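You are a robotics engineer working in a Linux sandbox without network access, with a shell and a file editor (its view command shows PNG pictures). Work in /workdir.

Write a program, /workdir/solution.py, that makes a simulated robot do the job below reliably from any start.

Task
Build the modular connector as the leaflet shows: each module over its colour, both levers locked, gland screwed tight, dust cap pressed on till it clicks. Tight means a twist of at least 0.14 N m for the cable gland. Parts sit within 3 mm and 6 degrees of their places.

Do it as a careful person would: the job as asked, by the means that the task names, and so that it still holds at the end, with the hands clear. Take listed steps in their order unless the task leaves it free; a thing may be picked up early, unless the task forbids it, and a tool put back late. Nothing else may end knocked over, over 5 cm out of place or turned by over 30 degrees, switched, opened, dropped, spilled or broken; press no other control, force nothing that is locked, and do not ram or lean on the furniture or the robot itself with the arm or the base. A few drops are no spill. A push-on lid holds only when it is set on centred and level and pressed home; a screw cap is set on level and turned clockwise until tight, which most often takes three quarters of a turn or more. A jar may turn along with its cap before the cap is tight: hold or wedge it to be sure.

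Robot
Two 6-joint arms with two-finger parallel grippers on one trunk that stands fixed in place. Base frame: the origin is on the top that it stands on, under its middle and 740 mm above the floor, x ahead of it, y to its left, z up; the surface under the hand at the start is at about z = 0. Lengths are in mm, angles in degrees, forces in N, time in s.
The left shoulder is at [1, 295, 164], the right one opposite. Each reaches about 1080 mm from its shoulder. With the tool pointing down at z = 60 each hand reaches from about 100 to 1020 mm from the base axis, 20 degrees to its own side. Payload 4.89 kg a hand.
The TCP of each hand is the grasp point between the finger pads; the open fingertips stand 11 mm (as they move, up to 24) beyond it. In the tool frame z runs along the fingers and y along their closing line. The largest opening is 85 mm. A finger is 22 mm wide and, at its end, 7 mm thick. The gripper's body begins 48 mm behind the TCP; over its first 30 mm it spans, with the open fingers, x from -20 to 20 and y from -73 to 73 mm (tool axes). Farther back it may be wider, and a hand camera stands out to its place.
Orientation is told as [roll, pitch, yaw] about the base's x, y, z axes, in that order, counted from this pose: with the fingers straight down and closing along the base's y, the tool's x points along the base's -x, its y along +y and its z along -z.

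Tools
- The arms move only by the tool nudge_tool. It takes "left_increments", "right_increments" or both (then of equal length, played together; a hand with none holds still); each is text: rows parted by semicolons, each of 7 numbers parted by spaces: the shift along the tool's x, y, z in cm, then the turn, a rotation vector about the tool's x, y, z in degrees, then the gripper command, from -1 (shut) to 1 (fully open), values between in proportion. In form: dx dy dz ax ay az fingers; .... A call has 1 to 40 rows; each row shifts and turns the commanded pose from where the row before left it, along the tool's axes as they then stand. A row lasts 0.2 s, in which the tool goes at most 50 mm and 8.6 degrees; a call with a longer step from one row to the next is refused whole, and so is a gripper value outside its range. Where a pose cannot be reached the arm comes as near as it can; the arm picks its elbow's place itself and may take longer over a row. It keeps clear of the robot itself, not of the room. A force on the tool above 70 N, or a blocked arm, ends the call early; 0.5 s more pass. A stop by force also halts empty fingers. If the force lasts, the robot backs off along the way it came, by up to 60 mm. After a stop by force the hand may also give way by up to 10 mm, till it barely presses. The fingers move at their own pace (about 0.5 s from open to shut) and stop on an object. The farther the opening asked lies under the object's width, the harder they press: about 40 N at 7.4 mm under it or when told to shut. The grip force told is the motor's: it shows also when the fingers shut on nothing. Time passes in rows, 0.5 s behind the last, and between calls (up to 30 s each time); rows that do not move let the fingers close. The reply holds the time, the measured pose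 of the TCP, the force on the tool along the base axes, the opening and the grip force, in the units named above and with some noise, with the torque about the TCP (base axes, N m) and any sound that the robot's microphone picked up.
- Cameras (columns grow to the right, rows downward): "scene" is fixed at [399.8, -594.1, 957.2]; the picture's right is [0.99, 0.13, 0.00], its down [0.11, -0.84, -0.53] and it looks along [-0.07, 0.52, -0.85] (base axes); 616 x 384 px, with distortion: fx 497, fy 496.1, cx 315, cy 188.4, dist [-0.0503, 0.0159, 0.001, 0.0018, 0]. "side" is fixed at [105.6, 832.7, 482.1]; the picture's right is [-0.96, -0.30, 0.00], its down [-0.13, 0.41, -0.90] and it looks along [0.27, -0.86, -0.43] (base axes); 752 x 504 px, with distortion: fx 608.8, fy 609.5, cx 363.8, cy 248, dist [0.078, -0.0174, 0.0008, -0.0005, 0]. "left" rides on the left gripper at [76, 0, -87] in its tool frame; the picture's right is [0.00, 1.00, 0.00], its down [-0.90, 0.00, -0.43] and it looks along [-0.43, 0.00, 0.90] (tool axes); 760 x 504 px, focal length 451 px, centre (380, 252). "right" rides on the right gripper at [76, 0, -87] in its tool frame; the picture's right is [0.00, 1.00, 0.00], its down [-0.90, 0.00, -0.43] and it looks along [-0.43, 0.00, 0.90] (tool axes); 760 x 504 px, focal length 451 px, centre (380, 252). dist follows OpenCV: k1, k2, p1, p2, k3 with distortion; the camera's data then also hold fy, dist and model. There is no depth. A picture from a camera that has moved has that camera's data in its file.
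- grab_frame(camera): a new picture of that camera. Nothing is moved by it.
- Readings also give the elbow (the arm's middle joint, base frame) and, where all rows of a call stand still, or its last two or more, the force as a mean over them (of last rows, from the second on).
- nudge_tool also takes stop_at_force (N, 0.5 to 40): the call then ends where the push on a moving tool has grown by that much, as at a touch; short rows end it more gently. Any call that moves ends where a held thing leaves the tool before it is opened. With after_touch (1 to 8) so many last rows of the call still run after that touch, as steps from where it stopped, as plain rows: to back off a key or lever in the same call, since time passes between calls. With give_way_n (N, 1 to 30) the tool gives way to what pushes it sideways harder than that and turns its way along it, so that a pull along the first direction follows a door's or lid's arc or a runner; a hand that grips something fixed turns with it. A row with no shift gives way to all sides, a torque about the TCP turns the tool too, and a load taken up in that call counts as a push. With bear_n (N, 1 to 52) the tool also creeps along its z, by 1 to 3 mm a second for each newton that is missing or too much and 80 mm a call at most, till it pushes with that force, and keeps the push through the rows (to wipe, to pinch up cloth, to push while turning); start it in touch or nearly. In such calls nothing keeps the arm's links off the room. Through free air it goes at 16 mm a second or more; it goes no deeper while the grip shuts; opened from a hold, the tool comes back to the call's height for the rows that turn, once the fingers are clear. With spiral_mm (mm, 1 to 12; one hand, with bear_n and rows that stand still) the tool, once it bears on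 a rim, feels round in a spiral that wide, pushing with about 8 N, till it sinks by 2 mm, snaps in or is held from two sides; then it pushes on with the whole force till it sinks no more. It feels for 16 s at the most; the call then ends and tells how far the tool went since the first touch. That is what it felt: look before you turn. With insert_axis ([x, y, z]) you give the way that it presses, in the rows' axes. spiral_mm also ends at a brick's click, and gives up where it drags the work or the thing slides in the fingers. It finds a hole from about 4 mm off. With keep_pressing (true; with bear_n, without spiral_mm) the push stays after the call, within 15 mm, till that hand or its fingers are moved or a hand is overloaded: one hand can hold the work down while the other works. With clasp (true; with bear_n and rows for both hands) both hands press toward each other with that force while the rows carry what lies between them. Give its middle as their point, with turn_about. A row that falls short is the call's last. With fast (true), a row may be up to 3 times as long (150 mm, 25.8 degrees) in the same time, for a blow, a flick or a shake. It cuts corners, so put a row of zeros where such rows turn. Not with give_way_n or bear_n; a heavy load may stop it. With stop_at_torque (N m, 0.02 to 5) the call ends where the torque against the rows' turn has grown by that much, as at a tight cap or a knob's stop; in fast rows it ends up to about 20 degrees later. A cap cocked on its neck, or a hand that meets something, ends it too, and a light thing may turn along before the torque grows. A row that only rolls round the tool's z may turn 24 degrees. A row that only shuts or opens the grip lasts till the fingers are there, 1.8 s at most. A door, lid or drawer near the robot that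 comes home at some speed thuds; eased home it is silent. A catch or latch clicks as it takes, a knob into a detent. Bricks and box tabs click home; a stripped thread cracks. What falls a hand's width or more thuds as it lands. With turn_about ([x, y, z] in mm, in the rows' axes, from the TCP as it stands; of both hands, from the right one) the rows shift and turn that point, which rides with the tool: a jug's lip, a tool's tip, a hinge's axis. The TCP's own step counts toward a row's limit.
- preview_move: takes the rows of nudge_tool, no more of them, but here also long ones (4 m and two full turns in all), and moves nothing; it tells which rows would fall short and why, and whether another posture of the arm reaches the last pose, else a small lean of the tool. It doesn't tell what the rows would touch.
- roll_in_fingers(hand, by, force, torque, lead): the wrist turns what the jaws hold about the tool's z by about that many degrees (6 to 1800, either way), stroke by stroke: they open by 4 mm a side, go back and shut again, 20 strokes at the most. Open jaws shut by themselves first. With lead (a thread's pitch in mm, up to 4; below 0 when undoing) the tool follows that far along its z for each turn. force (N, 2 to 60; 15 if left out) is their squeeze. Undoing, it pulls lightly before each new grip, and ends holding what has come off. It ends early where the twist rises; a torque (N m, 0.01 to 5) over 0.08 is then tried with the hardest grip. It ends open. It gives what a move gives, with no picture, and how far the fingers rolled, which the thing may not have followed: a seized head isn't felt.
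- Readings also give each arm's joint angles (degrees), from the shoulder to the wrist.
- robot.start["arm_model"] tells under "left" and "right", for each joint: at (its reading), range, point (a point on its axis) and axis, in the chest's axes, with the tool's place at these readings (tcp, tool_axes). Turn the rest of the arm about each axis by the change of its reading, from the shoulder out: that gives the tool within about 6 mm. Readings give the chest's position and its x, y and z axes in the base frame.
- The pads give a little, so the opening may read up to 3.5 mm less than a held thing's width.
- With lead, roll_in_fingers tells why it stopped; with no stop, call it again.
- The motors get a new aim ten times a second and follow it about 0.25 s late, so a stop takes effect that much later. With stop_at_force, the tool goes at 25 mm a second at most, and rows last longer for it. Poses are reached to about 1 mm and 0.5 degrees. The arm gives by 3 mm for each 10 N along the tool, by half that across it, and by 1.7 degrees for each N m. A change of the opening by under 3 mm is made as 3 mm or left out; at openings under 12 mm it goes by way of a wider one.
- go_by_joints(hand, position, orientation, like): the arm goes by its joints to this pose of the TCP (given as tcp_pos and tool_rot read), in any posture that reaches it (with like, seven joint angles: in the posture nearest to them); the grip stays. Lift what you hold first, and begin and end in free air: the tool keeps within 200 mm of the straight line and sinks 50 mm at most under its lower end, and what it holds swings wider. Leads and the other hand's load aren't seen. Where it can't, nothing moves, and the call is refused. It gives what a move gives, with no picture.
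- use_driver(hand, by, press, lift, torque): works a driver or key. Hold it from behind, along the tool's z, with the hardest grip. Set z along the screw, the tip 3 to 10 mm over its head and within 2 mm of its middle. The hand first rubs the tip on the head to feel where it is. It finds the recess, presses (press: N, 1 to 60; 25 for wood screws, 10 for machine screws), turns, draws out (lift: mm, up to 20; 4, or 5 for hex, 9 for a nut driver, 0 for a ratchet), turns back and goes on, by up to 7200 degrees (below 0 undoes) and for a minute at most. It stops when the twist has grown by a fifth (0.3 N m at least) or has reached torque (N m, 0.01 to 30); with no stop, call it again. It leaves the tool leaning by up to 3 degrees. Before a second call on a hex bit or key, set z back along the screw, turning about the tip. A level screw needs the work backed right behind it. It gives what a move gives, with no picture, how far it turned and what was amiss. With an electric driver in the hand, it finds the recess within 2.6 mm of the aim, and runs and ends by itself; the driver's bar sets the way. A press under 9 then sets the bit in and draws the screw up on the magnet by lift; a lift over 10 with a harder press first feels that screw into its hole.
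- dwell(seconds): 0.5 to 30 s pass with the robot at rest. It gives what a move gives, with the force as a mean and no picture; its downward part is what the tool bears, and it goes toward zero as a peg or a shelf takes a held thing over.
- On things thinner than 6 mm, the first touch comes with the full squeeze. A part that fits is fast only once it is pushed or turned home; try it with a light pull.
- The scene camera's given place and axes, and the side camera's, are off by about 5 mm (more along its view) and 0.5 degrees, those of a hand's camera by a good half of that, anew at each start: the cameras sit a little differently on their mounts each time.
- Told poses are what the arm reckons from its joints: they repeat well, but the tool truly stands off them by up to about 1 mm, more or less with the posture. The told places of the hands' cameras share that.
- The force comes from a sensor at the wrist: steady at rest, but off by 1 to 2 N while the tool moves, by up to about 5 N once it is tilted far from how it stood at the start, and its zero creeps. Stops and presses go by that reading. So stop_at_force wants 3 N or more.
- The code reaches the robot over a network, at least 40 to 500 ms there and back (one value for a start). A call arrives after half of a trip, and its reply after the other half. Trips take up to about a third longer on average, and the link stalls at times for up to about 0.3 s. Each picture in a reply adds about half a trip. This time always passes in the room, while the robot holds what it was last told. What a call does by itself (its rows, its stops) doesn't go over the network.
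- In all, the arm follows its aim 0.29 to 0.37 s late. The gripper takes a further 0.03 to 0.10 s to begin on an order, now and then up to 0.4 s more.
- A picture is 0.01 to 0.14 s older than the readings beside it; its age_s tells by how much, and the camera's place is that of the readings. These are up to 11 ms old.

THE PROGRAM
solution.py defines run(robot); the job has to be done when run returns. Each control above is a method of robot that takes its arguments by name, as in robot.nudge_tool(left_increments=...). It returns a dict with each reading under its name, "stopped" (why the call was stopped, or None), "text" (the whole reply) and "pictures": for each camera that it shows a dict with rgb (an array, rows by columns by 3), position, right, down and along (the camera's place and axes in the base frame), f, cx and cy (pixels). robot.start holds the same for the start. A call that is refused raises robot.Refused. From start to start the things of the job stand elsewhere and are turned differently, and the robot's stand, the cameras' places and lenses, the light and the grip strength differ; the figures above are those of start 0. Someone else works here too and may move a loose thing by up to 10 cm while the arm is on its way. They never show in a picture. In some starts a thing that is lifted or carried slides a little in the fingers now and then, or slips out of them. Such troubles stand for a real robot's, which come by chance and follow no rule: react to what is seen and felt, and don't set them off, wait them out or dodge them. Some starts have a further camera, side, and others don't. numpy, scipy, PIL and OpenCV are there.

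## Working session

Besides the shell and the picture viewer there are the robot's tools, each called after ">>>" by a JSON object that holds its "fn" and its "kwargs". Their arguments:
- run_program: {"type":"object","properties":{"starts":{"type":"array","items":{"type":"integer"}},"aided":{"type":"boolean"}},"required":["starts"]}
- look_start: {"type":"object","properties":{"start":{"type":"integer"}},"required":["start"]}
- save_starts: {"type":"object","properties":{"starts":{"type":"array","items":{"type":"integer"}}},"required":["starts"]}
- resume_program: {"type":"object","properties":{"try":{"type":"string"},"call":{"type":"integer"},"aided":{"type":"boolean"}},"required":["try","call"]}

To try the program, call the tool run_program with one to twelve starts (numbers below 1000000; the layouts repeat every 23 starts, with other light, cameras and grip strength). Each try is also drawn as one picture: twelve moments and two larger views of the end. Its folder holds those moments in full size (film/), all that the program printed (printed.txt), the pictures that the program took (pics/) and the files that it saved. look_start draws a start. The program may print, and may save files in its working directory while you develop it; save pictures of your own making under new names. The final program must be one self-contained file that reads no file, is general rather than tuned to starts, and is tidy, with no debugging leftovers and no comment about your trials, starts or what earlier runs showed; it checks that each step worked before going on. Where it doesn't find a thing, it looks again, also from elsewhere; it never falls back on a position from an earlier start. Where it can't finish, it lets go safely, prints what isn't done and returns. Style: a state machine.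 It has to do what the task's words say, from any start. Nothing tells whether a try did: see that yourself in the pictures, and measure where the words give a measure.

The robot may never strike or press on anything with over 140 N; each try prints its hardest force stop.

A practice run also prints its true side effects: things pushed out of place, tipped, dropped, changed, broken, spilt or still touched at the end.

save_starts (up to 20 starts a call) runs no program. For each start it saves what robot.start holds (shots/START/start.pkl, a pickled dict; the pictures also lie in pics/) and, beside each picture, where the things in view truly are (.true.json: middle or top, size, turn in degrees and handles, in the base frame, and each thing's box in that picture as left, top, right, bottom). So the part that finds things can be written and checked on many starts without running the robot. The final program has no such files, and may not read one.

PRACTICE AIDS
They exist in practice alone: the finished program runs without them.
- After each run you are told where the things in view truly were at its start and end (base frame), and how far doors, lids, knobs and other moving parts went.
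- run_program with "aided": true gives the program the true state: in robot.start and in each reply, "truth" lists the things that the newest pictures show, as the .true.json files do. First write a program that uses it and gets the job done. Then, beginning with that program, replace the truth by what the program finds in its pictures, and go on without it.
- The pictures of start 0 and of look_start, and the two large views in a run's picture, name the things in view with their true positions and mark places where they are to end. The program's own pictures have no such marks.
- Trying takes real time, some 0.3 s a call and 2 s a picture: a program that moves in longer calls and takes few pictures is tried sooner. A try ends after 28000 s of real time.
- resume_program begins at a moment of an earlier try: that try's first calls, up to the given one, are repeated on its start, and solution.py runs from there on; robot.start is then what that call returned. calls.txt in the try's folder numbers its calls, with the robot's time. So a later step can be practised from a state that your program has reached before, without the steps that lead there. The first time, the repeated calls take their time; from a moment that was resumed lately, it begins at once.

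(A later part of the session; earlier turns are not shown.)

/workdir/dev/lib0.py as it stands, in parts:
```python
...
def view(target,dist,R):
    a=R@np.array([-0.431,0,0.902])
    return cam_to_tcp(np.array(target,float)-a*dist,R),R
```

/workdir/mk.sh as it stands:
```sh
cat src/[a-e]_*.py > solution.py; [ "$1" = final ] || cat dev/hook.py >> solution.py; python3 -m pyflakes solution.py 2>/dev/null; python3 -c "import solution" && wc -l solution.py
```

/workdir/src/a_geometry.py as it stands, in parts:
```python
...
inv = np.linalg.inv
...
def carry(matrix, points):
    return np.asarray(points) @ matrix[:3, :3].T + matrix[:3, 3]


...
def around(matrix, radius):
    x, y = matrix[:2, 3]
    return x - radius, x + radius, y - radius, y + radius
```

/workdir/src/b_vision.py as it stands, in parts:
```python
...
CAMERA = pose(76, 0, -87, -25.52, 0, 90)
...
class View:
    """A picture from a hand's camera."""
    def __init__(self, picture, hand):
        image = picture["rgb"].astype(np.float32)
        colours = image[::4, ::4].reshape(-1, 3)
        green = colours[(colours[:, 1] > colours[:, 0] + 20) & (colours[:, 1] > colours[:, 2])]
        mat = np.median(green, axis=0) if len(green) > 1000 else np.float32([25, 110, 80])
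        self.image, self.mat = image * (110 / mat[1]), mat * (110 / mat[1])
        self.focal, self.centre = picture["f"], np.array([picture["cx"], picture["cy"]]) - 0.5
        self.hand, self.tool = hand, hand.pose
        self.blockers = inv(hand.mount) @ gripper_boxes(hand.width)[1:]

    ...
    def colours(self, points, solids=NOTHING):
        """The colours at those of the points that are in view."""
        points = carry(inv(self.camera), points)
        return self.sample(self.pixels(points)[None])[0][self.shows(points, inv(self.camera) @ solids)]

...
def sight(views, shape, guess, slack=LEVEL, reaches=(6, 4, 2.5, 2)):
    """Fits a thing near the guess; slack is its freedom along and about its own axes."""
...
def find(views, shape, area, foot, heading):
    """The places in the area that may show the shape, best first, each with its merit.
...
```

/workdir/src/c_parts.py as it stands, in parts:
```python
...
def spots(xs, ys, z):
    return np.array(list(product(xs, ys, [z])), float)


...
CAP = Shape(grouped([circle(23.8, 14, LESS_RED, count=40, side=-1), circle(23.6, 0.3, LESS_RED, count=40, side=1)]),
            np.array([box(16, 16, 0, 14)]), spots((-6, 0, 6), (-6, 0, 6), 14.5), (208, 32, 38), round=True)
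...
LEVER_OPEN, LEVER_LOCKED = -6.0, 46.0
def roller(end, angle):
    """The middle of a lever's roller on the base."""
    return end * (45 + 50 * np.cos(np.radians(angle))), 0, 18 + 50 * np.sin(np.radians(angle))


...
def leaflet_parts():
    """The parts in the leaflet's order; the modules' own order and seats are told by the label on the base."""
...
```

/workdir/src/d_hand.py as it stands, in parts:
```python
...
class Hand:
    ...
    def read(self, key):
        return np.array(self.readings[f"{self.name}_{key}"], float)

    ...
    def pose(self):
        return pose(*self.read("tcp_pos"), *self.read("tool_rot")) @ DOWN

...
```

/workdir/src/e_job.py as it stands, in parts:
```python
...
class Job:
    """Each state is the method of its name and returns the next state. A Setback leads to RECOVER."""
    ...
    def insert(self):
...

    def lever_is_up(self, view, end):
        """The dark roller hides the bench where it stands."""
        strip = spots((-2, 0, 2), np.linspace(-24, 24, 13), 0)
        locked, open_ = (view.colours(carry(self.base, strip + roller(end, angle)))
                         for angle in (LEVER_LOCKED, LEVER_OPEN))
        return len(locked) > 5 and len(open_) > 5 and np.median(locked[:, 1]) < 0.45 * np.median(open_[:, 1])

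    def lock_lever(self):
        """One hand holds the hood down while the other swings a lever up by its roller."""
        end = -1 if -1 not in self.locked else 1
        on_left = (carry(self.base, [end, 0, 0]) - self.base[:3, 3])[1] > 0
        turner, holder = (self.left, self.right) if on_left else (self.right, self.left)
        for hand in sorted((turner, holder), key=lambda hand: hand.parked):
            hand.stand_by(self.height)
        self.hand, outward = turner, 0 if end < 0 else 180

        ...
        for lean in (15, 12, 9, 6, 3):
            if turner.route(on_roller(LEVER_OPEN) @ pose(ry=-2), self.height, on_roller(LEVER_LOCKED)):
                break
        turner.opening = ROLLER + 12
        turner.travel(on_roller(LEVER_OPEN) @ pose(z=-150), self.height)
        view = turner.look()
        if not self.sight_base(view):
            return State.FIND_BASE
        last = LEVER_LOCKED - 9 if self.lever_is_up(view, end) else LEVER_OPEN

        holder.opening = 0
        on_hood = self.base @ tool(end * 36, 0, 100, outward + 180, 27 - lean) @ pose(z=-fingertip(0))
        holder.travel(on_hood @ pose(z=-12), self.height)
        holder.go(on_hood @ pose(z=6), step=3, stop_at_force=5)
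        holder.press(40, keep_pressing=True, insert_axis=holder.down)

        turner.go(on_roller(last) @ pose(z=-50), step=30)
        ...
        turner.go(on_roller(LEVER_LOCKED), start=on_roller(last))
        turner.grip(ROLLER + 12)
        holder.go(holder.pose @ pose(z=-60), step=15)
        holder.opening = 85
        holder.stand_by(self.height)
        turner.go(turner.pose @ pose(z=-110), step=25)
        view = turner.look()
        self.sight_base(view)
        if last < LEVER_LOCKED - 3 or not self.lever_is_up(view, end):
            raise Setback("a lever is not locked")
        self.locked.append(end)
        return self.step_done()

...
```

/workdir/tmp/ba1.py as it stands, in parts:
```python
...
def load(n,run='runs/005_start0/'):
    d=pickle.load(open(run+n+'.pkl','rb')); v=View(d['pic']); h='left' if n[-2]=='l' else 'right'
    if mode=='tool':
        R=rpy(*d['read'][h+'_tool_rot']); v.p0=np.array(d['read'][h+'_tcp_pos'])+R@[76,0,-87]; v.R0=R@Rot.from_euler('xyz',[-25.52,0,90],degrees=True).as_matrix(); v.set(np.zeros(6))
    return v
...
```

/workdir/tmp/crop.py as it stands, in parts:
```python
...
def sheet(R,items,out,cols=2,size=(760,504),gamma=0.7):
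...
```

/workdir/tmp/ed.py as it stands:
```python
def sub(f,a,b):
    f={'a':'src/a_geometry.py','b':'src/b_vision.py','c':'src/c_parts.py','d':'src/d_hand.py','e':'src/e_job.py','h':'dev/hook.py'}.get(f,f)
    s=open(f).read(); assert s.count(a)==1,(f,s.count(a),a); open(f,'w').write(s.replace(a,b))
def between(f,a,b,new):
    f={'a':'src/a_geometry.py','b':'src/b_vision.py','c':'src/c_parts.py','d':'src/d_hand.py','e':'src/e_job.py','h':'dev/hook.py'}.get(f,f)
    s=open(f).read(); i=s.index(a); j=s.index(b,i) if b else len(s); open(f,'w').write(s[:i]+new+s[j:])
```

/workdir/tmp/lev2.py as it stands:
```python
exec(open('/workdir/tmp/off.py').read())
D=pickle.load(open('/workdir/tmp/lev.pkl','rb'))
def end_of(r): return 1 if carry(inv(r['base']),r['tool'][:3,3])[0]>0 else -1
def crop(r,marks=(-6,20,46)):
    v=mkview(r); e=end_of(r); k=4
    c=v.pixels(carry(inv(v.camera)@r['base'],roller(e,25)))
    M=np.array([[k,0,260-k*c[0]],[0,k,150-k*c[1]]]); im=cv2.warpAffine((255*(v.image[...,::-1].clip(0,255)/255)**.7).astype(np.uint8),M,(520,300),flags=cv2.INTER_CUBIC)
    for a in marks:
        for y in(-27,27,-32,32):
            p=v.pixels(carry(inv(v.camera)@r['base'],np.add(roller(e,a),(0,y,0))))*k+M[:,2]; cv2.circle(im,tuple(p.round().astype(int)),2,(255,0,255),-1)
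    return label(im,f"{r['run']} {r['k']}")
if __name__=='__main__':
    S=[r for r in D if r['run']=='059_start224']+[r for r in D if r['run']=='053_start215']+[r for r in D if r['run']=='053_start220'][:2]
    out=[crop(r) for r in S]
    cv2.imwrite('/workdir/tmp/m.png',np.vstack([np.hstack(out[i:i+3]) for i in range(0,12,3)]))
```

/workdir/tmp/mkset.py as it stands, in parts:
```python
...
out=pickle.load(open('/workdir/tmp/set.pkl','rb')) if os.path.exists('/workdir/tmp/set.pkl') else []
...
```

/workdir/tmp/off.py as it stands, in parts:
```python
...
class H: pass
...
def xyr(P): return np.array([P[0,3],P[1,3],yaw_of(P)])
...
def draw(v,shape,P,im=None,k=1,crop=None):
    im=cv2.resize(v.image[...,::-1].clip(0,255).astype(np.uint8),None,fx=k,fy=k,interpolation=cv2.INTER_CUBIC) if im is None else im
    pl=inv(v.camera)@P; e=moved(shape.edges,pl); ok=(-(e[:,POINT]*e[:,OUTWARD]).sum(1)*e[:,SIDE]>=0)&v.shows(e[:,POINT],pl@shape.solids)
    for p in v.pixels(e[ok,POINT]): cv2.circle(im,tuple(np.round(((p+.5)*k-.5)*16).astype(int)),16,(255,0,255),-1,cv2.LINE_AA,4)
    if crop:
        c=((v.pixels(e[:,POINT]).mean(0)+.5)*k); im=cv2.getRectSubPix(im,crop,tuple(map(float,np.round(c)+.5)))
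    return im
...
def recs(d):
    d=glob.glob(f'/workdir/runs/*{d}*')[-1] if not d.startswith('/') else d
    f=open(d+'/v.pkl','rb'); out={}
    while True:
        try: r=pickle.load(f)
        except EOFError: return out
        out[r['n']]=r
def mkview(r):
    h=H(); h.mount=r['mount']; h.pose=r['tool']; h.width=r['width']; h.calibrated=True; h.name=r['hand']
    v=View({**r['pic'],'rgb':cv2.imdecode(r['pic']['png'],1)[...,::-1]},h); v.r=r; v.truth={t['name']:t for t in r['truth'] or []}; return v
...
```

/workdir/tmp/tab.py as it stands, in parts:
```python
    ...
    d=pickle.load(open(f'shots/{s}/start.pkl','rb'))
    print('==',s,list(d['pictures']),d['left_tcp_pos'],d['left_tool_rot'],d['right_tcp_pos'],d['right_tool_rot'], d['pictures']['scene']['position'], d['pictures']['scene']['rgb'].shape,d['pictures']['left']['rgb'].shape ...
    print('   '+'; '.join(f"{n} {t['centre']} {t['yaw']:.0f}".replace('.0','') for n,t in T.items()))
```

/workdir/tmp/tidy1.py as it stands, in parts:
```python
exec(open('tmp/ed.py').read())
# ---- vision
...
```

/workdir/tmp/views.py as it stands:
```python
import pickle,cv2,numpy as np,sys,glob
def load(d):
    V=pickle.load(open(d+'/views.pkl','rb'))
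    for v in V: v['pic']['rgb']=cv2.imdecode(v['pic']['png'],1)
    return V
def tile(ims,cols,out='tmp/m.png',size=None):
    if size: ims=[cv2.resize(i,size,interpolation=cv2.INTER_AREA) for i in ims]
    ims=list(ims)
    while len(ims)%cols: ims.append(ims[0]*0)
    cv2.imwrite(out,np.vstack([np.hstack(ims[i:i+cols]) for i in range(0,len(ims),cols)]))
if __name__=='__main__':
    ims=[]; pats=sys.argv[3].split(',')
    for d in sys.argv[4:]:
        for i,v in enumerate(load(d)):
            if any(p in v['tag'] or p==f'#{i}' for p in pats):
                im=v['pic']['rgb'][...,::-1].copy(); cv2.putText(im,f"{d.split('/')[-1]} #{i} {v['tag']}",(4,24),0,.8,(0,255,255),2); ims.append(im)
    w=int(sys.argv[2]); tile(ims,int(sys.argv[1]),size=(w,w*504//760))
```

View /workdir/tmp/m.png

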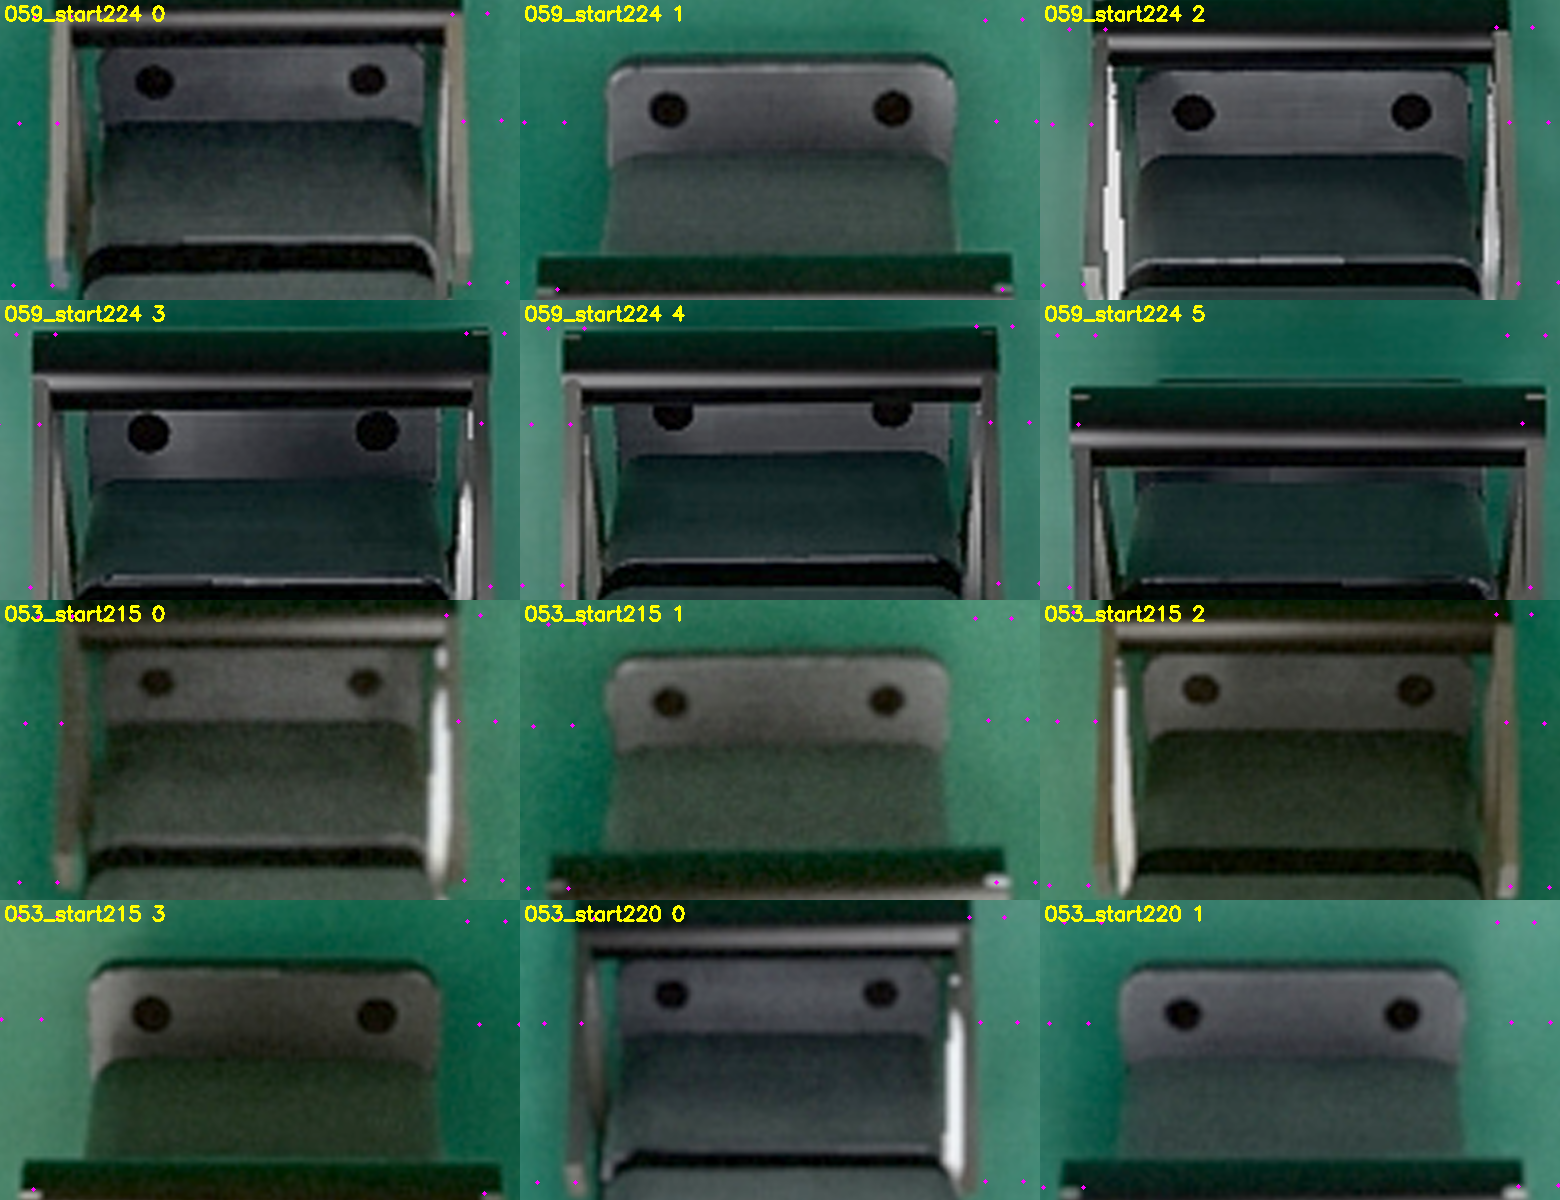

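```bash
cd /workdir && cat > tmp/lev3.py <<'EOF'
exec(open('/workdir/tmp/lev2.py').read().split("if __name__")[0])
A=np.arange(-6,47,2)
def scores(v,base,end,o1,o2,Y):
    def green(angle,out,side):
        c=v.colours(carry(base,spots([end*out],[side*y for y in Y],0)+roller(end,angle)))
        return np.log(max(c[:,1].mean(),0)+10) if len(c) else np.nan
    return np.array([np.mean([green(a,o2,s)-green(a,o1,s) for s in(-1,1)]) for a in A])
V=[mkview(r) for r in D]
for o1,o2,Y in((3,9,(26,27.5)),(3,8,(26,27.5)),(4,9,(26,27.5)),(3,9,(27,))):
    res=[]
    for r,v in zip(D,V):
        s=scores(v,r['base'],end_of(r),o1,o2,Y); i=np.nanargmax(s); far=abs(A-A[i])>12
        res.append((r['k']%2,A[i],s[i],np.nanmax(s[far]),r['run'],r['k']))
    import collections
    print(o1,o2,Y)
    for k in(0,1):
        R=[x for x in res if x[0]==k]; print('  ',k,sorted(collections.Counter(int(x[1]) for x in R).items()),'min score %.2f'%min(x[2] for x in R),'min margin %.2f'%min(x[2]-x[3] for x in R))
    print('   ',[(x[4],x[5],int(x[1]),round(x[2],2),round(x[3],2)) for x in res if 4<x[1]<40 or x[2]-x[3]<.3 or x[0]!=(x[1]>20)][:14])
EOF
python3 tmp/lev3.py 2>&1 | sed 's/np.float32//g; s/np.float64//g'
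```

```text
3 9 (26, 27.5)
   0 [(-6, 57), (-4, 33), (-2, 21), (0, 16), (2, 2), (12, 1), (46, 1)] min score 0.80 min margin 0.61
   1 [(-6, 2), (-2, 1), (0, 2), (2, 2), (12, 1), (18, 1), (44, 6), (46, 114)] min score 0.62 min margin 0.53
    [('/037_start50', 3, -6, (0.96), (0.18)), ('/037_start50', 5, 2, (0.95), (0.04)), ('/037_start50', 7, 2, (0.99), (0.05)), ('/037_start63', 3, 0, (1.05), (0.22)), ('/037_start63', 5, -6, (0.99), (0.22)), ('/037_start63', 7, -2, (0.91), (0.22)), ('/037_start67', 3, 0, (1.72), (0.1)), ('/037_start67', 4, 46, (1.01), (0.1)), ('059_start224', 3, 12, (1.83), (0.08)), ('059_start224', 4, 12, (1.93), (0.07)), ('059_start224', 5, 18, (1.62), (0.35))]
3 8 (26, 27.5)
   0 [(-6, 68), (-4, 34), (-2, 14), (0, 11), (2, 2), (10, 1), (46, 1)] min score 0.77 min margin 0.64
   1 [(-4, 1), (-2, 2), (0, 4), (12, 1), (18, 1), (44, 6), (46, 114)] min score 0.64 min margin 0.52
    [('/037_start50', 3, -2, (0.92), (0.14)), ('/037_start50', 5, 0, (0.92), (-0.0)), ('/037_start50', 7, 0, (0.97), (0.12)), ('/037_start63', 3, -4, (0.97), (0.18)), ('/037_start63', 5, 0, (1.09), (0.17)), ('/037_start63', 7, -2, (0.88), (0.19)), ('/037_start67', 3, 0, (1.64), (0.08)), ('/037_start67', 4, 46, (1.01), (0.08)), ('059_start224', 3, 12, (1.88), (0.1)), ('059_start224', 4, 10, (1.63), (0.06)), ('059_start224', 5, 18, (1.62), (0.29))]
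4 9 (26, 27.5)
   0 [(-6, 34), (-4, 43), (-2, 25), (0, 15), (2, 11), (4, 1), (12, 1), (46, 1)] min score 0.17 min margin 0.09
   1 [(-2, 1), (0, 2), (2, 4), (14, 1), (16, 1), (22, 1), (46, 119)] min score 0.10 min margin 0.01
    [('/032_start55', 3, 46, (0.25), (0.07)), ('/032_start58', 1, 46, (0.37), (0.08)), ('/032_start58', 3, 46, (0.26), (0.11)), ('/032_start59', 1, 46, (0.13), (0.08)), ('/032_start60', 1, 46, (0.18), (0.09)), ('/037_start50', 1, 46, (0.15), (0.09)), ('/037_start50', 3, 0, (0.9), (0.2)), ('/037_start50', 5, 2, (0.92), (0.06)), ('/037_start50', 7, 2, (0.93), (0.11)), ('/037_start63', 3, 2, (0.95), (0.15)), ('/037_start63', 5, 2, (1.12), (0.17)), ('/037_start63', 7, 0, (0.85), (0.18)), ('/037_start65', 1, 46, (0.22), (0.11)), ('/037_start67', 3, -2, (1.43), (0.1))]
3 9 (27,)
   0 [(-6, 63), (-4, 32), (-2, 18), (0, 16), (12, 1), (46, 1)] min score 0.67 min margin 0.59
   1 [(-6, 3), (-4, 2), (0, 2), (12, 1), (24, 1), (44, 9), (46, 111)] min score 0.59 min margin 0.51
    [('/037_start50', 3, -6, (0.96), (0.25)), ('/037_start50', 5, -4, (0.97), (0.24)), ('/037_start50', 7, 0, (0.87), (0.25)), ('/037_start63', 3, -4, (1.08), (0.26)), ('/037_start63', 5, -6, (1.15), (0.27)), ('/037_start63', 7, -6, (0.94), (0.23)), ('/037_start67', 3, 0, (1.76), (0.23)), ('/037_start67', 4, 46, (1.15), (0.09)), ('059_start224', 3, 12, (1.77), (0.53)), ('059_start224', 4, 12, (1.82), (0.22)), ('059_start224', 5, 24, (1.92), (0.08))]
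```

```bash
cd /workdir && cat > tmp/e1.py <<'EOF'
exec(open('tmp/ed.py').read())
between('e','    def lever_is_up(','    def lock_lever(','''    def lever_angle(self, view, end):
        """The angle at which the dark ends of the roller stand out most against the bench just beyond them."""
        points = spots((8 * end, 3 * end), (-27.5, -26, 26, 27.5), 0)

        def contrast(angle):
            light = np.log(view.colours(carry(self.base, points + roller(end, angle)))[:, 1].clip(0) + 10)
            return light[:4].mean() - light[4:].mean() if len(light) == len(points) else 0

        angle = max(np.arange(LEVER_OPEN, LEVER_LOCKED + 1, 2), key=contrast)
        return angle if angle > 5 else LEVER_OPEN

''')
sub('e','last = LEVER_LOCKED - 9 if self.lever_is_up(view, end) else LEVER_OPEN','last = self.lever_angle(view, end)')
sub('e','if last < LEVER_LOCKED - 3 or not self.lever_is_up(view, end):','if min(last, self.lever_angle(view, end)) < LEVER_LOCKED - 4:')
EOF
python3 tmp/e1.py; sh mk.sh final; cat > tmp/lev4.py <<'EOF'
exec(open('/workdir/tmp/lev2.py').read().split("if __name__")[0])
sys.path.insert(0,'/workdir'); import solution as S, collections
class J: pass
res=[]
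for r in D:
    j=J(); j.base=r['base']; res.append((r['k']%2,int(S.Job.lever_angle(j,mkview(r),end_of(r)))))
print(sorted(collections.Counter(res).items()))
EOF
python3 tmp/lev4.py
awk '$2>110 && $2<215' runs/058_start230/calls.txt | awk '{printf "%s:%s:%s ", $1,$2,substr($4,1,1)}'
python3 -c "
import cv2,numpy as np
ims=[cv2.putText(cv2.imread(f'runs/058_start230/pics/{n:03d}_right.png'),str(n),(5,30),0,1,(0,255,255),2) for n in (94,106,127,134,138,149)]
cv2.imwrite('tmp/m.png',np.vstack([np.hstack(ims[i:i+2]) for i in (0,2,4)]))"
```

```text
1763 solution.py
[((0, -6), 129), ((0, 10), 1), ((0, 46), 1), ((1, -6), 7), ((1, 12), 1), ((1, 18), 1), ((1, 44), 6), ((1, 46), 114)]
75:110.8:n 76:112.4:n 77:112.4:g 78:112.7:p 79:112.7:p 80:114.7:n 81:114.7:g 82:116.2:n 83:116.2:g 84:117.4:n 85:119.7:n 86:121.2:n 87:121.3:g 88:123.0:n 89:123.1:p 90:125.3:n 91:125.3:g 92:127.0:n 93:128.1:n 94:129.2:n 95:130.4:n 96:131.5:n 97:132.7:n 98:133.8:n 99:137.0:n 100:138.4:n 101:139.7:n 102:139.8:p 103:143.1:n 104:145.9:n 105:147.0:n 106:147.1:p 107:147.1:p 108:149.9:n 109:149.9:g 110:151.4:n 111:151.4:g 112:152.6:n 113:154.8:n 114:156.2:n 115:156.2:g 116:158.0:n 117:158.1:p 118:160.0:n 119:160.1:g 120:161.8:n 121:162.9:n 122:164.1:n 123:165.2:n 124:168.4:n 125:169.8:n 126:171.1:n 127:172.7:n 128:172.8:g 129:173.0:p 130:176.5:n 131:179.5:n 132:182.5:n 133:182.6:p 134:182.7:p 135:185.4:n 136:185.5:g 137:185.6:p 138:185.7:p 139:187.2:n 140:187.3:g 141:187.4:p 142:187.5:p 143:190.8:n 144:190.9:g 145:191.0:p 146:191.1:p 147:192.6:n 148:192.7:g 149:192.8:p 150:192.8:p 151:196.2:n 152:196.2:g 153:196.4:p 154:196.5:p 155:204.2:n 156:204.3:g 
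```

View /workdir/tmp/m.png

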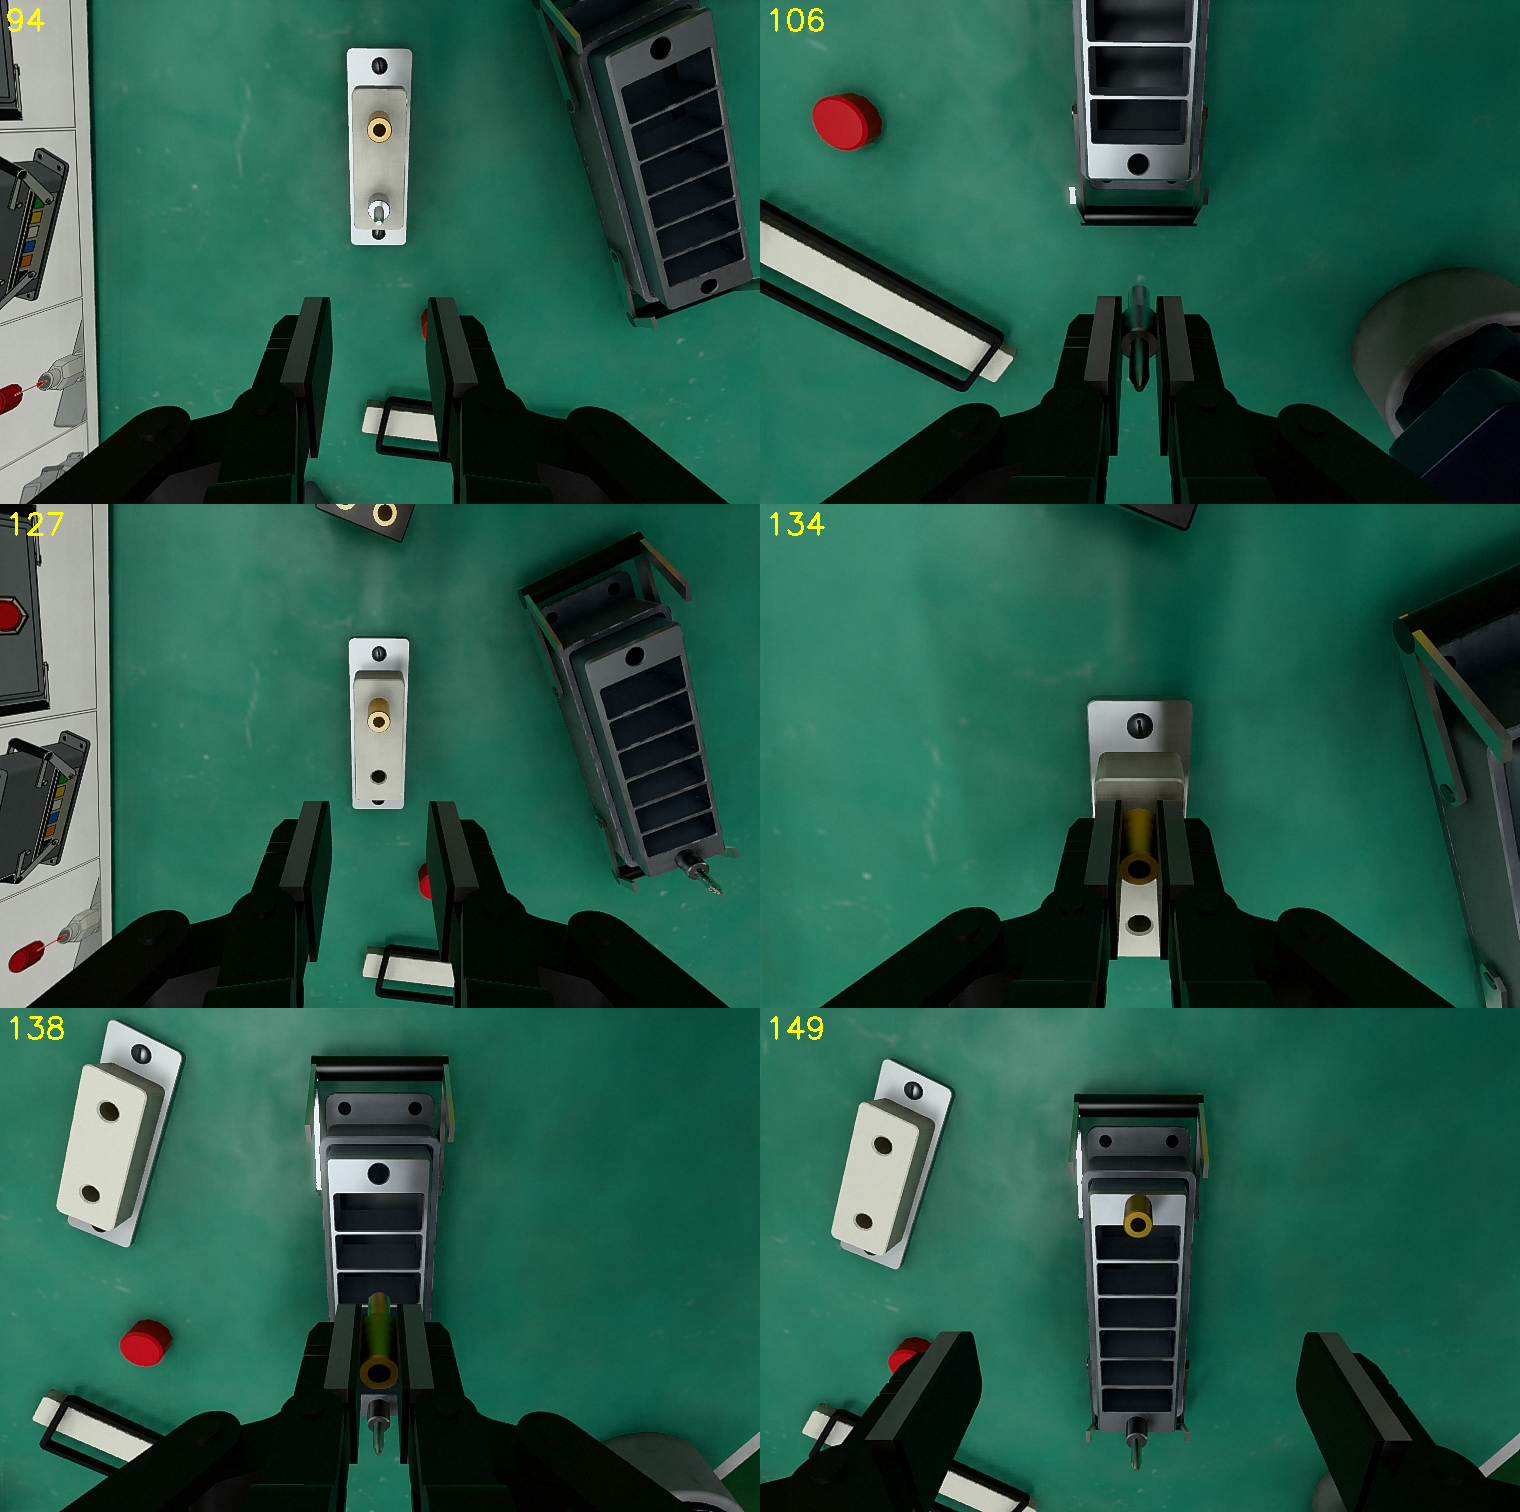

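```bash
cd /workdir && cat > tmp/sheet.py <<'EOF'
# usage: sheet.py RUNDIR cols mm x,y,z from to : crops round a place from a run's pics
import sys,glob,json,cv2,numpy as np,os
d,cols,mm,c,a,b=sys.argv[1:7]; cols=int(cols); mm=float(mm); c=np.array(eval(c),float); out=[]; S=int(sys.argv[7]) if len(sys.argv)>7 else 260
for f in sorted(glob.glob(f'/workdir/runs/{d}/pics/*.png'),key=lambda f:int(os.path.basename(f).split('_')[0])):
    n=int(os.path.basename(f).split('_')[0])
    if not int(a)<=n<=int(b): continue
    j=json.load(open(f[:-3]+'json')); q=np.array([j['right'],j['down'],j['along']])@(c-j['position']); p=q[:2]/q[2]*j['f']+(j['cx'],j['cy'])
    if q[2]<0 or not(0<p[0]<760 and 0<p[1]<504): continue
    s=S/(mm*j['f']/q[2]); im=cv2.warpAffine(cv2.imread(f),np.array([[s,0,S/2-s*p[0]],[0,s,S/2-s*p[1]]]),(S,S),flags=cv2.INTER_CUBIC)
    im=(255*(im/255)**.75).astype(np.uint8); out.append(cv2.putText(im,os.path.basename(f)[:-4],(4,18),0,.6,(0,255,255),2))
out+=[out[0]*0]*(-len(out)%cols); cv2.imwrite('/workdir/tmp/m.png',np.vstack([np.hstack(out[i:i+cols]) for i in range(0,len(out),cols)])); print(len(out))
EOF
python3 tmp/sheet.py 058_start230 6 130 255,-112,55 190 545 250
```

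```text
24
```

View /workdir/tmp/m.png

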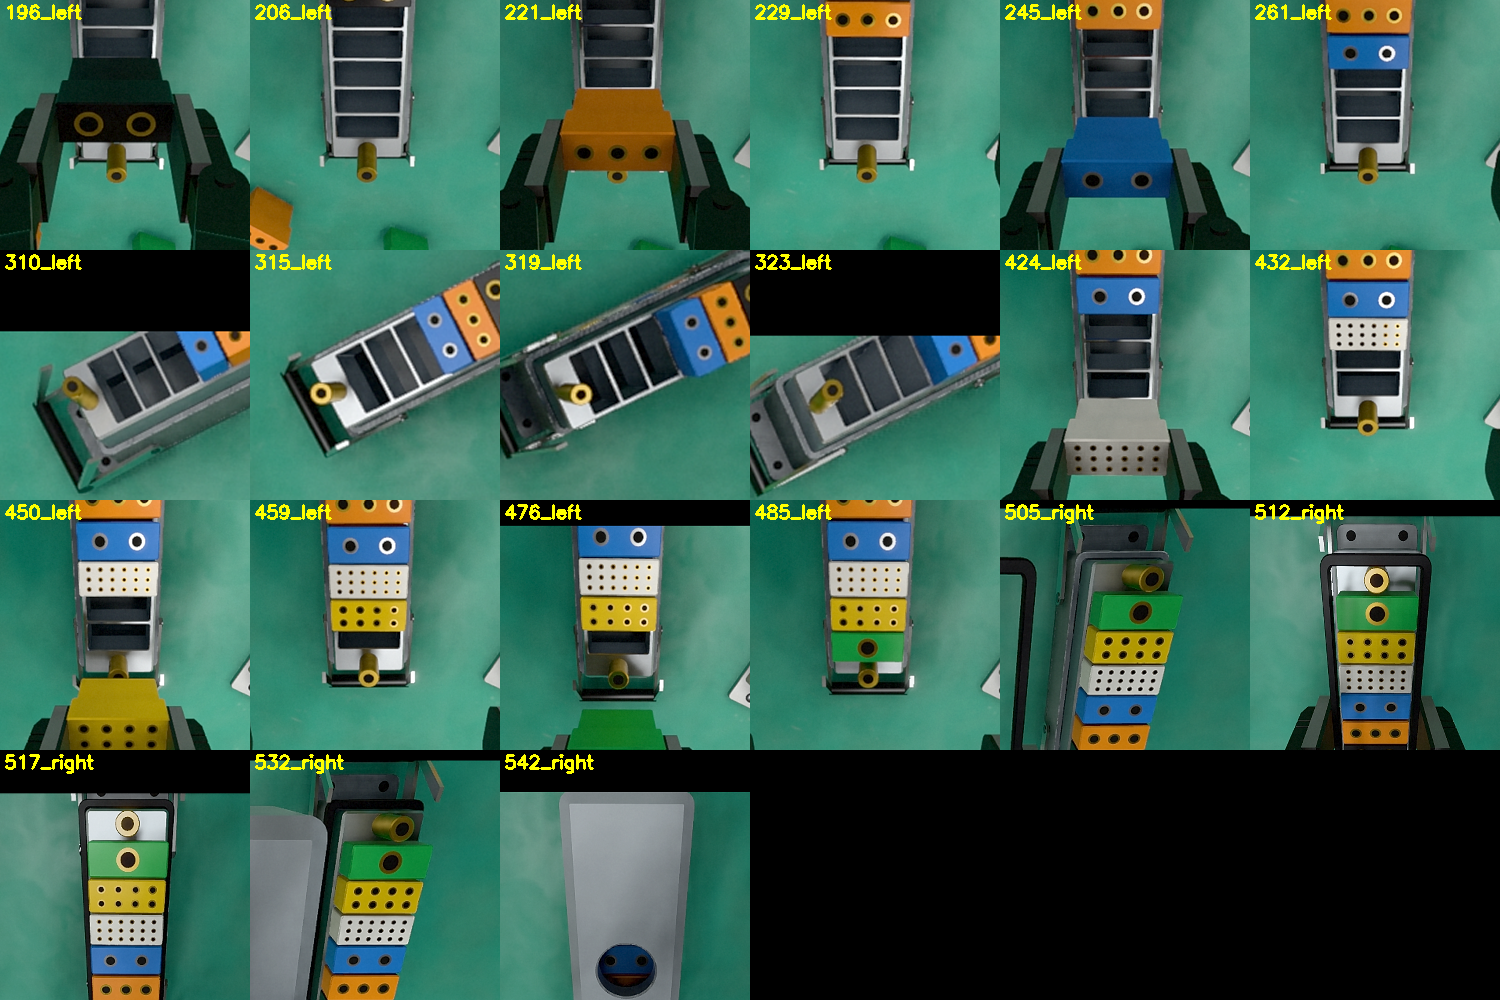

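```bash
cd /workdir && python3 - <<'EOF'
import cv2,numpy as np,glob
ns=(606,613,615,620,625,670,674,678,682,686,707,711,715,733,735,741,745,750,754,758,762,765,769,777)
ims=[cv2.putText(cv2.resize(cv2.imread(glob.glob(f'runs/058_start230/pics/{n:03d}_*.png')[0]),None,fx=.5,fy=.5,interpolation=cv2.INTER_AREA),str(n),(5,20),0,.7,(0,255,255),2) for n in ns]
cv2.imwrite('tmp/m.png',np.vstack([np.hstack(ims[i:i+4]) for i in range(0,24,4)]))
EOF
awk '$2>735 && $2<1060' runs/058_start230/calls.txt | awk '{printf "%s:%s:%s ", $1,$2,substr($4,1,1)}'
```

```text
558:735.3:n 559:735.3:g 560:735.5:p 561:736.8:n 562:739.8:n 563:739.9:p 564:739.9:p 565:746.7:n 566:746.7:g 567:748.3:n 568:748.3:g 569:749.5:n 570:750.6:n 571:752.9:n 572:754.3:n 573:754.4:g 574:756.4:n 575:756.5:p 576:763.8:n 577:763.9:g 578:765.5:n 579:766.7:n 580:767.8:n 581:770.2:n 582:778.9:n 583:780.4:n 584:781.4:n 585:783.1:n 586:785.9:n 587:787.9:n 588:796.6:n 589:798.1:n 590:799.1:n 591:800.4:n 592:803.2:n 593:805.2:n 594:813.9:n 595:815.5:n 596:816.4:n 597:817.7:n 598:820.5:n 599:822.7:n 600:831.4:n 601:832.9:n 602:833.9:n 603:835.2:n 604:838.0:n 605:839.5:n 606:845.9:n 607:847.4:n 608:849.0:n 609:850.5:n 610:852.1:n 611:853.6:n 612:855.1:n 613:856.6:n 614:858.2:n 615:859.7:n 616:860.7:n 617:862.4:n 618:863.8:n 619:865.4:n 620:865.5:g 621:865.7:p 622:865.8:p 623:868.9:n 624:869.0:g 625:869.1:p 626:869.2:p 627:875.8:n 628:875.8:g 629:875.9:p 630:876.0:p 631:880.1:n 632:880.2:g 633:880.5:p 634:880.5:p 635:884.7:n 636:884.8:g 637:886.2:p 638:886.3:p 639:895.0:n 640:896.6:n 641:898.1:n 642:899.2:n 643:900.4:n 644:902.6:n 645:903.9:n 646:906.3:n 647:906.4:p 648:906.4:p 649:912.6:n 650:917.0:n 651:918.3:n 652:919.9:n 653:919.9:p 654:920.0:p 655:923.1:n 656:923.2:g 657:923.3:p 658:923.4:p 659:927.5:n 660:927.6:g 661:927.7:p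 662:927.8:p 663:932.0:n 664:932.0:g 665:933.1:p 666:933.2:p 667:940.4:n 668:941.9:n 669:944.1:n 670:945.4:n 671:947.7:n 672:948.0:p 673:948.0:p 674:952.0:n 675:956.4:n 676:957.7:n 677:959.2:n 678:959.3:p 679:959.4:p 680:964.7:n 681:964.8:g 682:966.2:n 683:966.3:g 684:967.5:n 685:968.6:n 686:969.7:n 687:972.0:n 688:974.0:n 689:974.0:g 690:976.5:n 691:976.5:p 692:978.5:n 693:978.5:g 694:980.2:n 695:981.3:n 696:982.5:n 697:984.4:n 698:984.4:g 699:1001.8:n 700:1002.8:n 701:1002.8:g 702:1003.9:n 703:1003.9:p 704:1005.3:n 705:1005.3:g 706:1007.0:n 707:1008.1:n 708:1010.0:n 709:1010.1:g 710:1027.5:n 711:1028.5:n 712:1028.5:g 713:1029.6:n 714:1029.6:p 715:1031.0:n 716:1031.0:g 717:1032.8:n 718:1033.9:n 719:1035.0:n 720:1036.2:n 721:1037.3:n 722:1038.5:n 723:1040.4:n 724:1040.5:g 725:1057.9:n 726:1059.0:n 727:1059.0:g 
```

View /workdir/tmp/m.png

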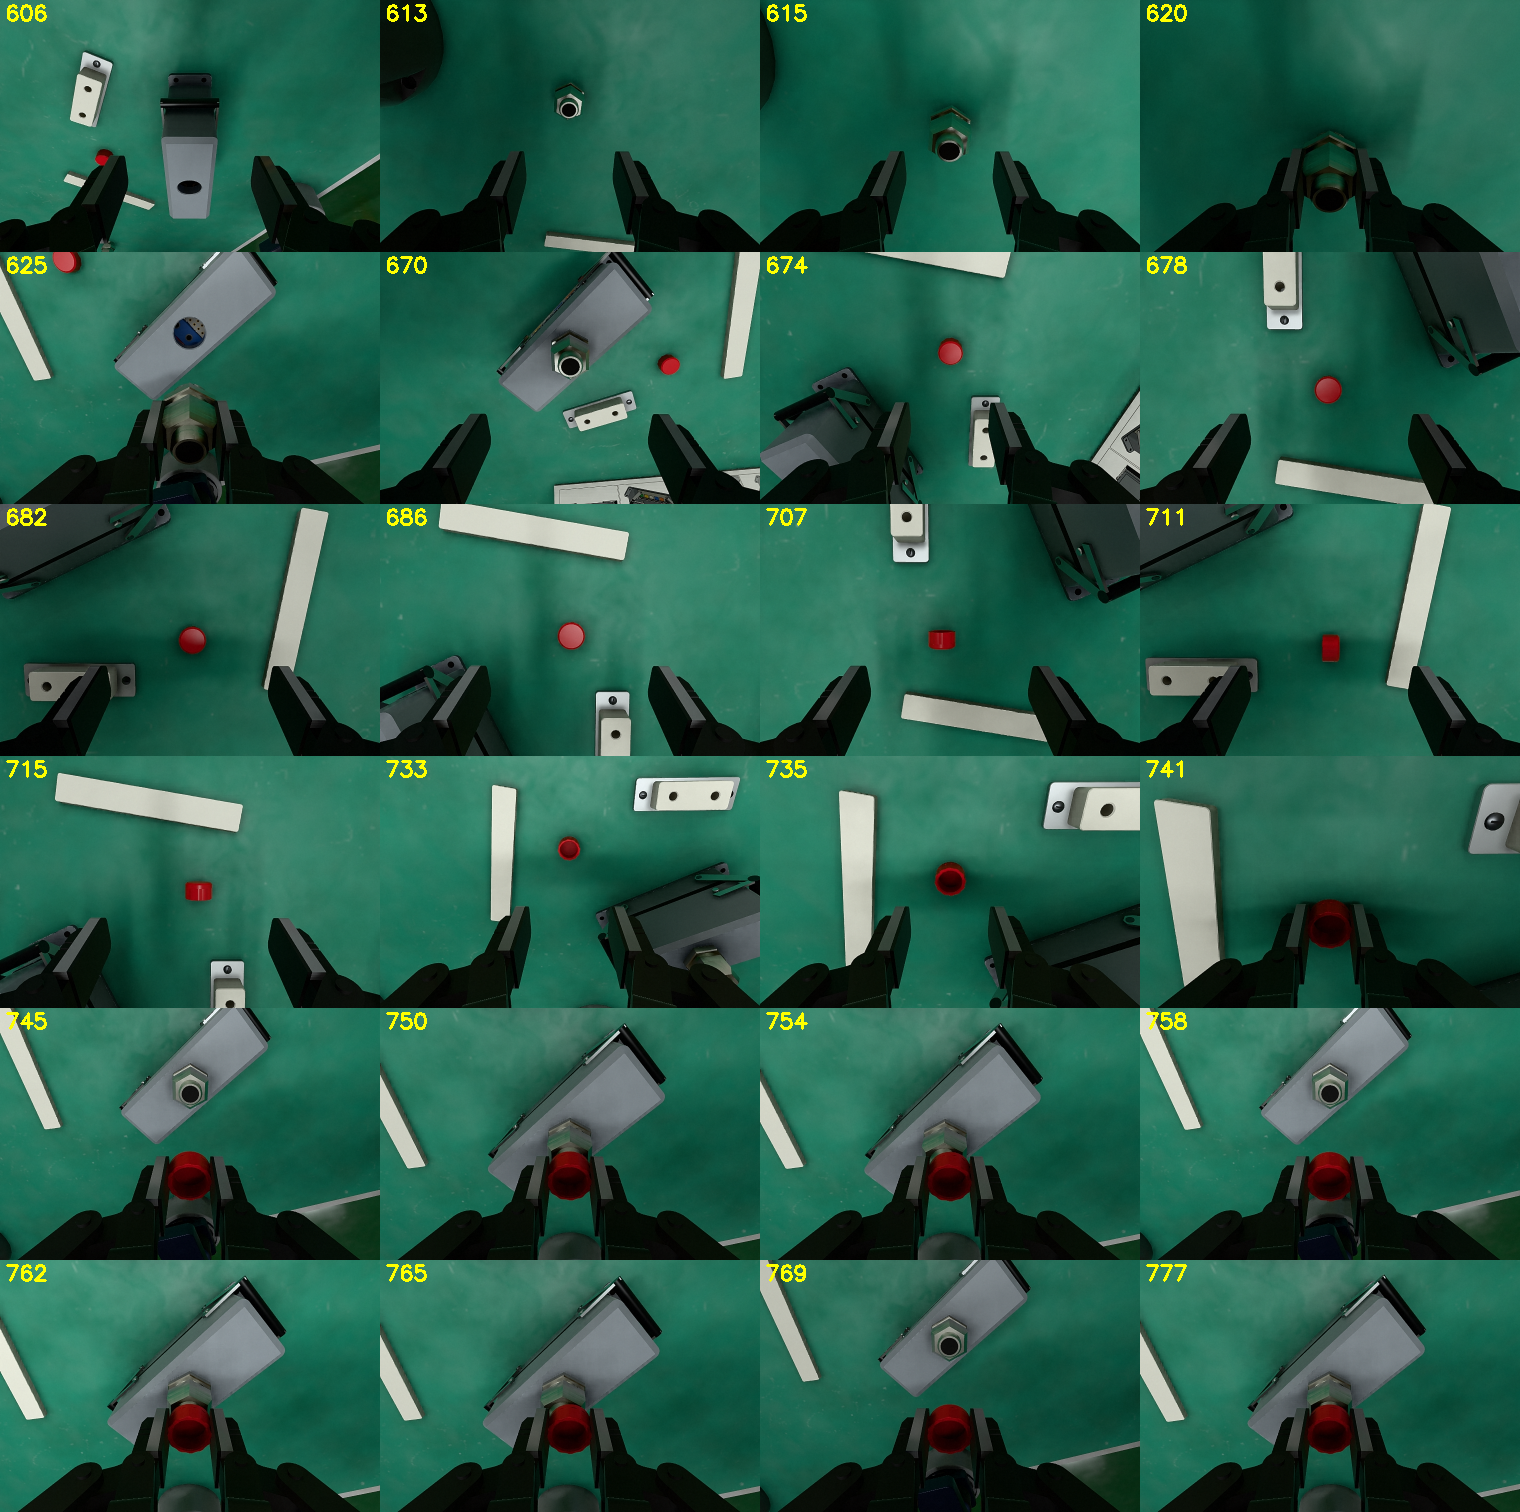

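```bash
cd /workdir && cat > tmp/cap1.py <<'EOF'
exec(open('/workdir/tmp/off.py').read())
import json
R=recs('059_start230'); MOUNT=[r['mount'] for r in R.values() if r['hand']=='right'][-1]
def pv(n,width=85,run='058_start230'):
    f=f'/workdir/runs/{run}/pics/{n:03d}_right'; j=json.load(open(f+'.json')); C=np.eye(4); C[:3]=np.transpose([j['right'],j['down'],j['along'],j['position']])
    h=H(); h.mount=MOUNT; h.pose=C@inv(CAMERA); h.width=width; h.calibrated=True
    return View({**j,'rgb':cv2.imread(f+'.png')[...,::-1]},h)
cap=leaflet_parts()[-1]
def traces(views,area):
    T=[]
    for i,p in enumerate(cap.postures):
        best=[]
        for merit,place in find(views,p.shape,area,0,0):
            s=sight(views,p.shape,place); best.append((round(float(np.sqrt(merit*s.found)),2),round(float(merit),2),round(s.found,2),xyr(s.pose).round(1).tolist()))
        T.append(max(best))
    return T
if __name__=='__main__':
    v=pv(674,45); s=sight([v],CAP,pose(336,26),reaches=(9,6,4,2.5,2)); print(xyr(s.pose),s.seen,s.found)
    for ns in((674,),(678,),(682,),(686,),(678,682,686),(733,),(735,)): print(ns,traces([pv(n,85 if 674<n<730 else 45) for n in ns],around(pose(336,26),45)))
    ims=[draw(pv(n),CAP,pose(336,26) if n<700 else pose(340,20),k=8,crop=(380,380)) for n in(674,678,682,686,733)]+[cv2.resize(cv2.imread('runs/058_start230/pics/735_right.png')[200:300,330:430],(380,380))]
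    cv2.imwrite('/workdir/tmp/m.png',np.vstack([np.hstack(ims[:3]),np.hstack(ims[3:])]))
EOF
python3 tmp/cap1.py
```

```text
[334.84  26.83   0.01] 1.0 0.9273809523809524
(674,) [(0.92, 0.91, np.float64(0.93), [334.8, 26.8, 0.0]), (0.26, 0.21, np.float64(0.31), [338.6, 28.1, 14.7]), (0.69, 0.68, np.float64(0.71), [334.9, 26.8, 0.0])]
(678,) [(0.99, 0.99, np.float64(1.0), [334.7, 25.8, -0.0]), (0.26, 0.2, np.float64(0.34), [332.7, 28.5, -56.4]), (0.71, 0.68, np.float64(0.74), [334.7, 25.7, -0.0])]
(682,) [(0.94, 0.88, np.float64(1.0), [334.4, 26.2, 0.0]), (0.3, 0.25, np.float64(0.36), [338.5, 24.0, -26.7]), (0.53, 0.49, np.float64(0.57), [334.3, 26.2, -0.0])]
(686,) [(0.9, 0.81, np.float64(1.0), [335.0, 26.8, 0.0]), (0.18, 0.17, np.float64(0.2), [330.5, 25.7, 17.0]), (0.99, 0.98, np.float64(1.0), [335.0, 26.8, -0.0])]
(678, 682, 686) [(0.82, 0.96, np.float64(0.7), [334.7, 26.2, -0.0]), (0.27, 0.25, np.float64(0.3), [338.7, 23.6, -31.7]), (0.68, 0.85, np.float64(0.54), [334.6, 26.3, -0.0])]
(733,) [(0.82, 0.67, np.float64(1.0), [319.2, 40.7, -0.0]), (0.34, 0.3, np.float64(0.39), [321.5, 39.0, -66.7]), (0.95, 0.94, np.float64(0.97), [319.5, 40.8, -0.0])]
(735,) [(0.51, 0.26, np.float64(1.0), [319.7, 40.7, -0.0]), (0.23, 0.11, np.float64(0.46), [322.2, 42.3, -92.2]), (0.77, 0.62, np.float64(0.94), [319.9, 40.7, -0.0])]
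```

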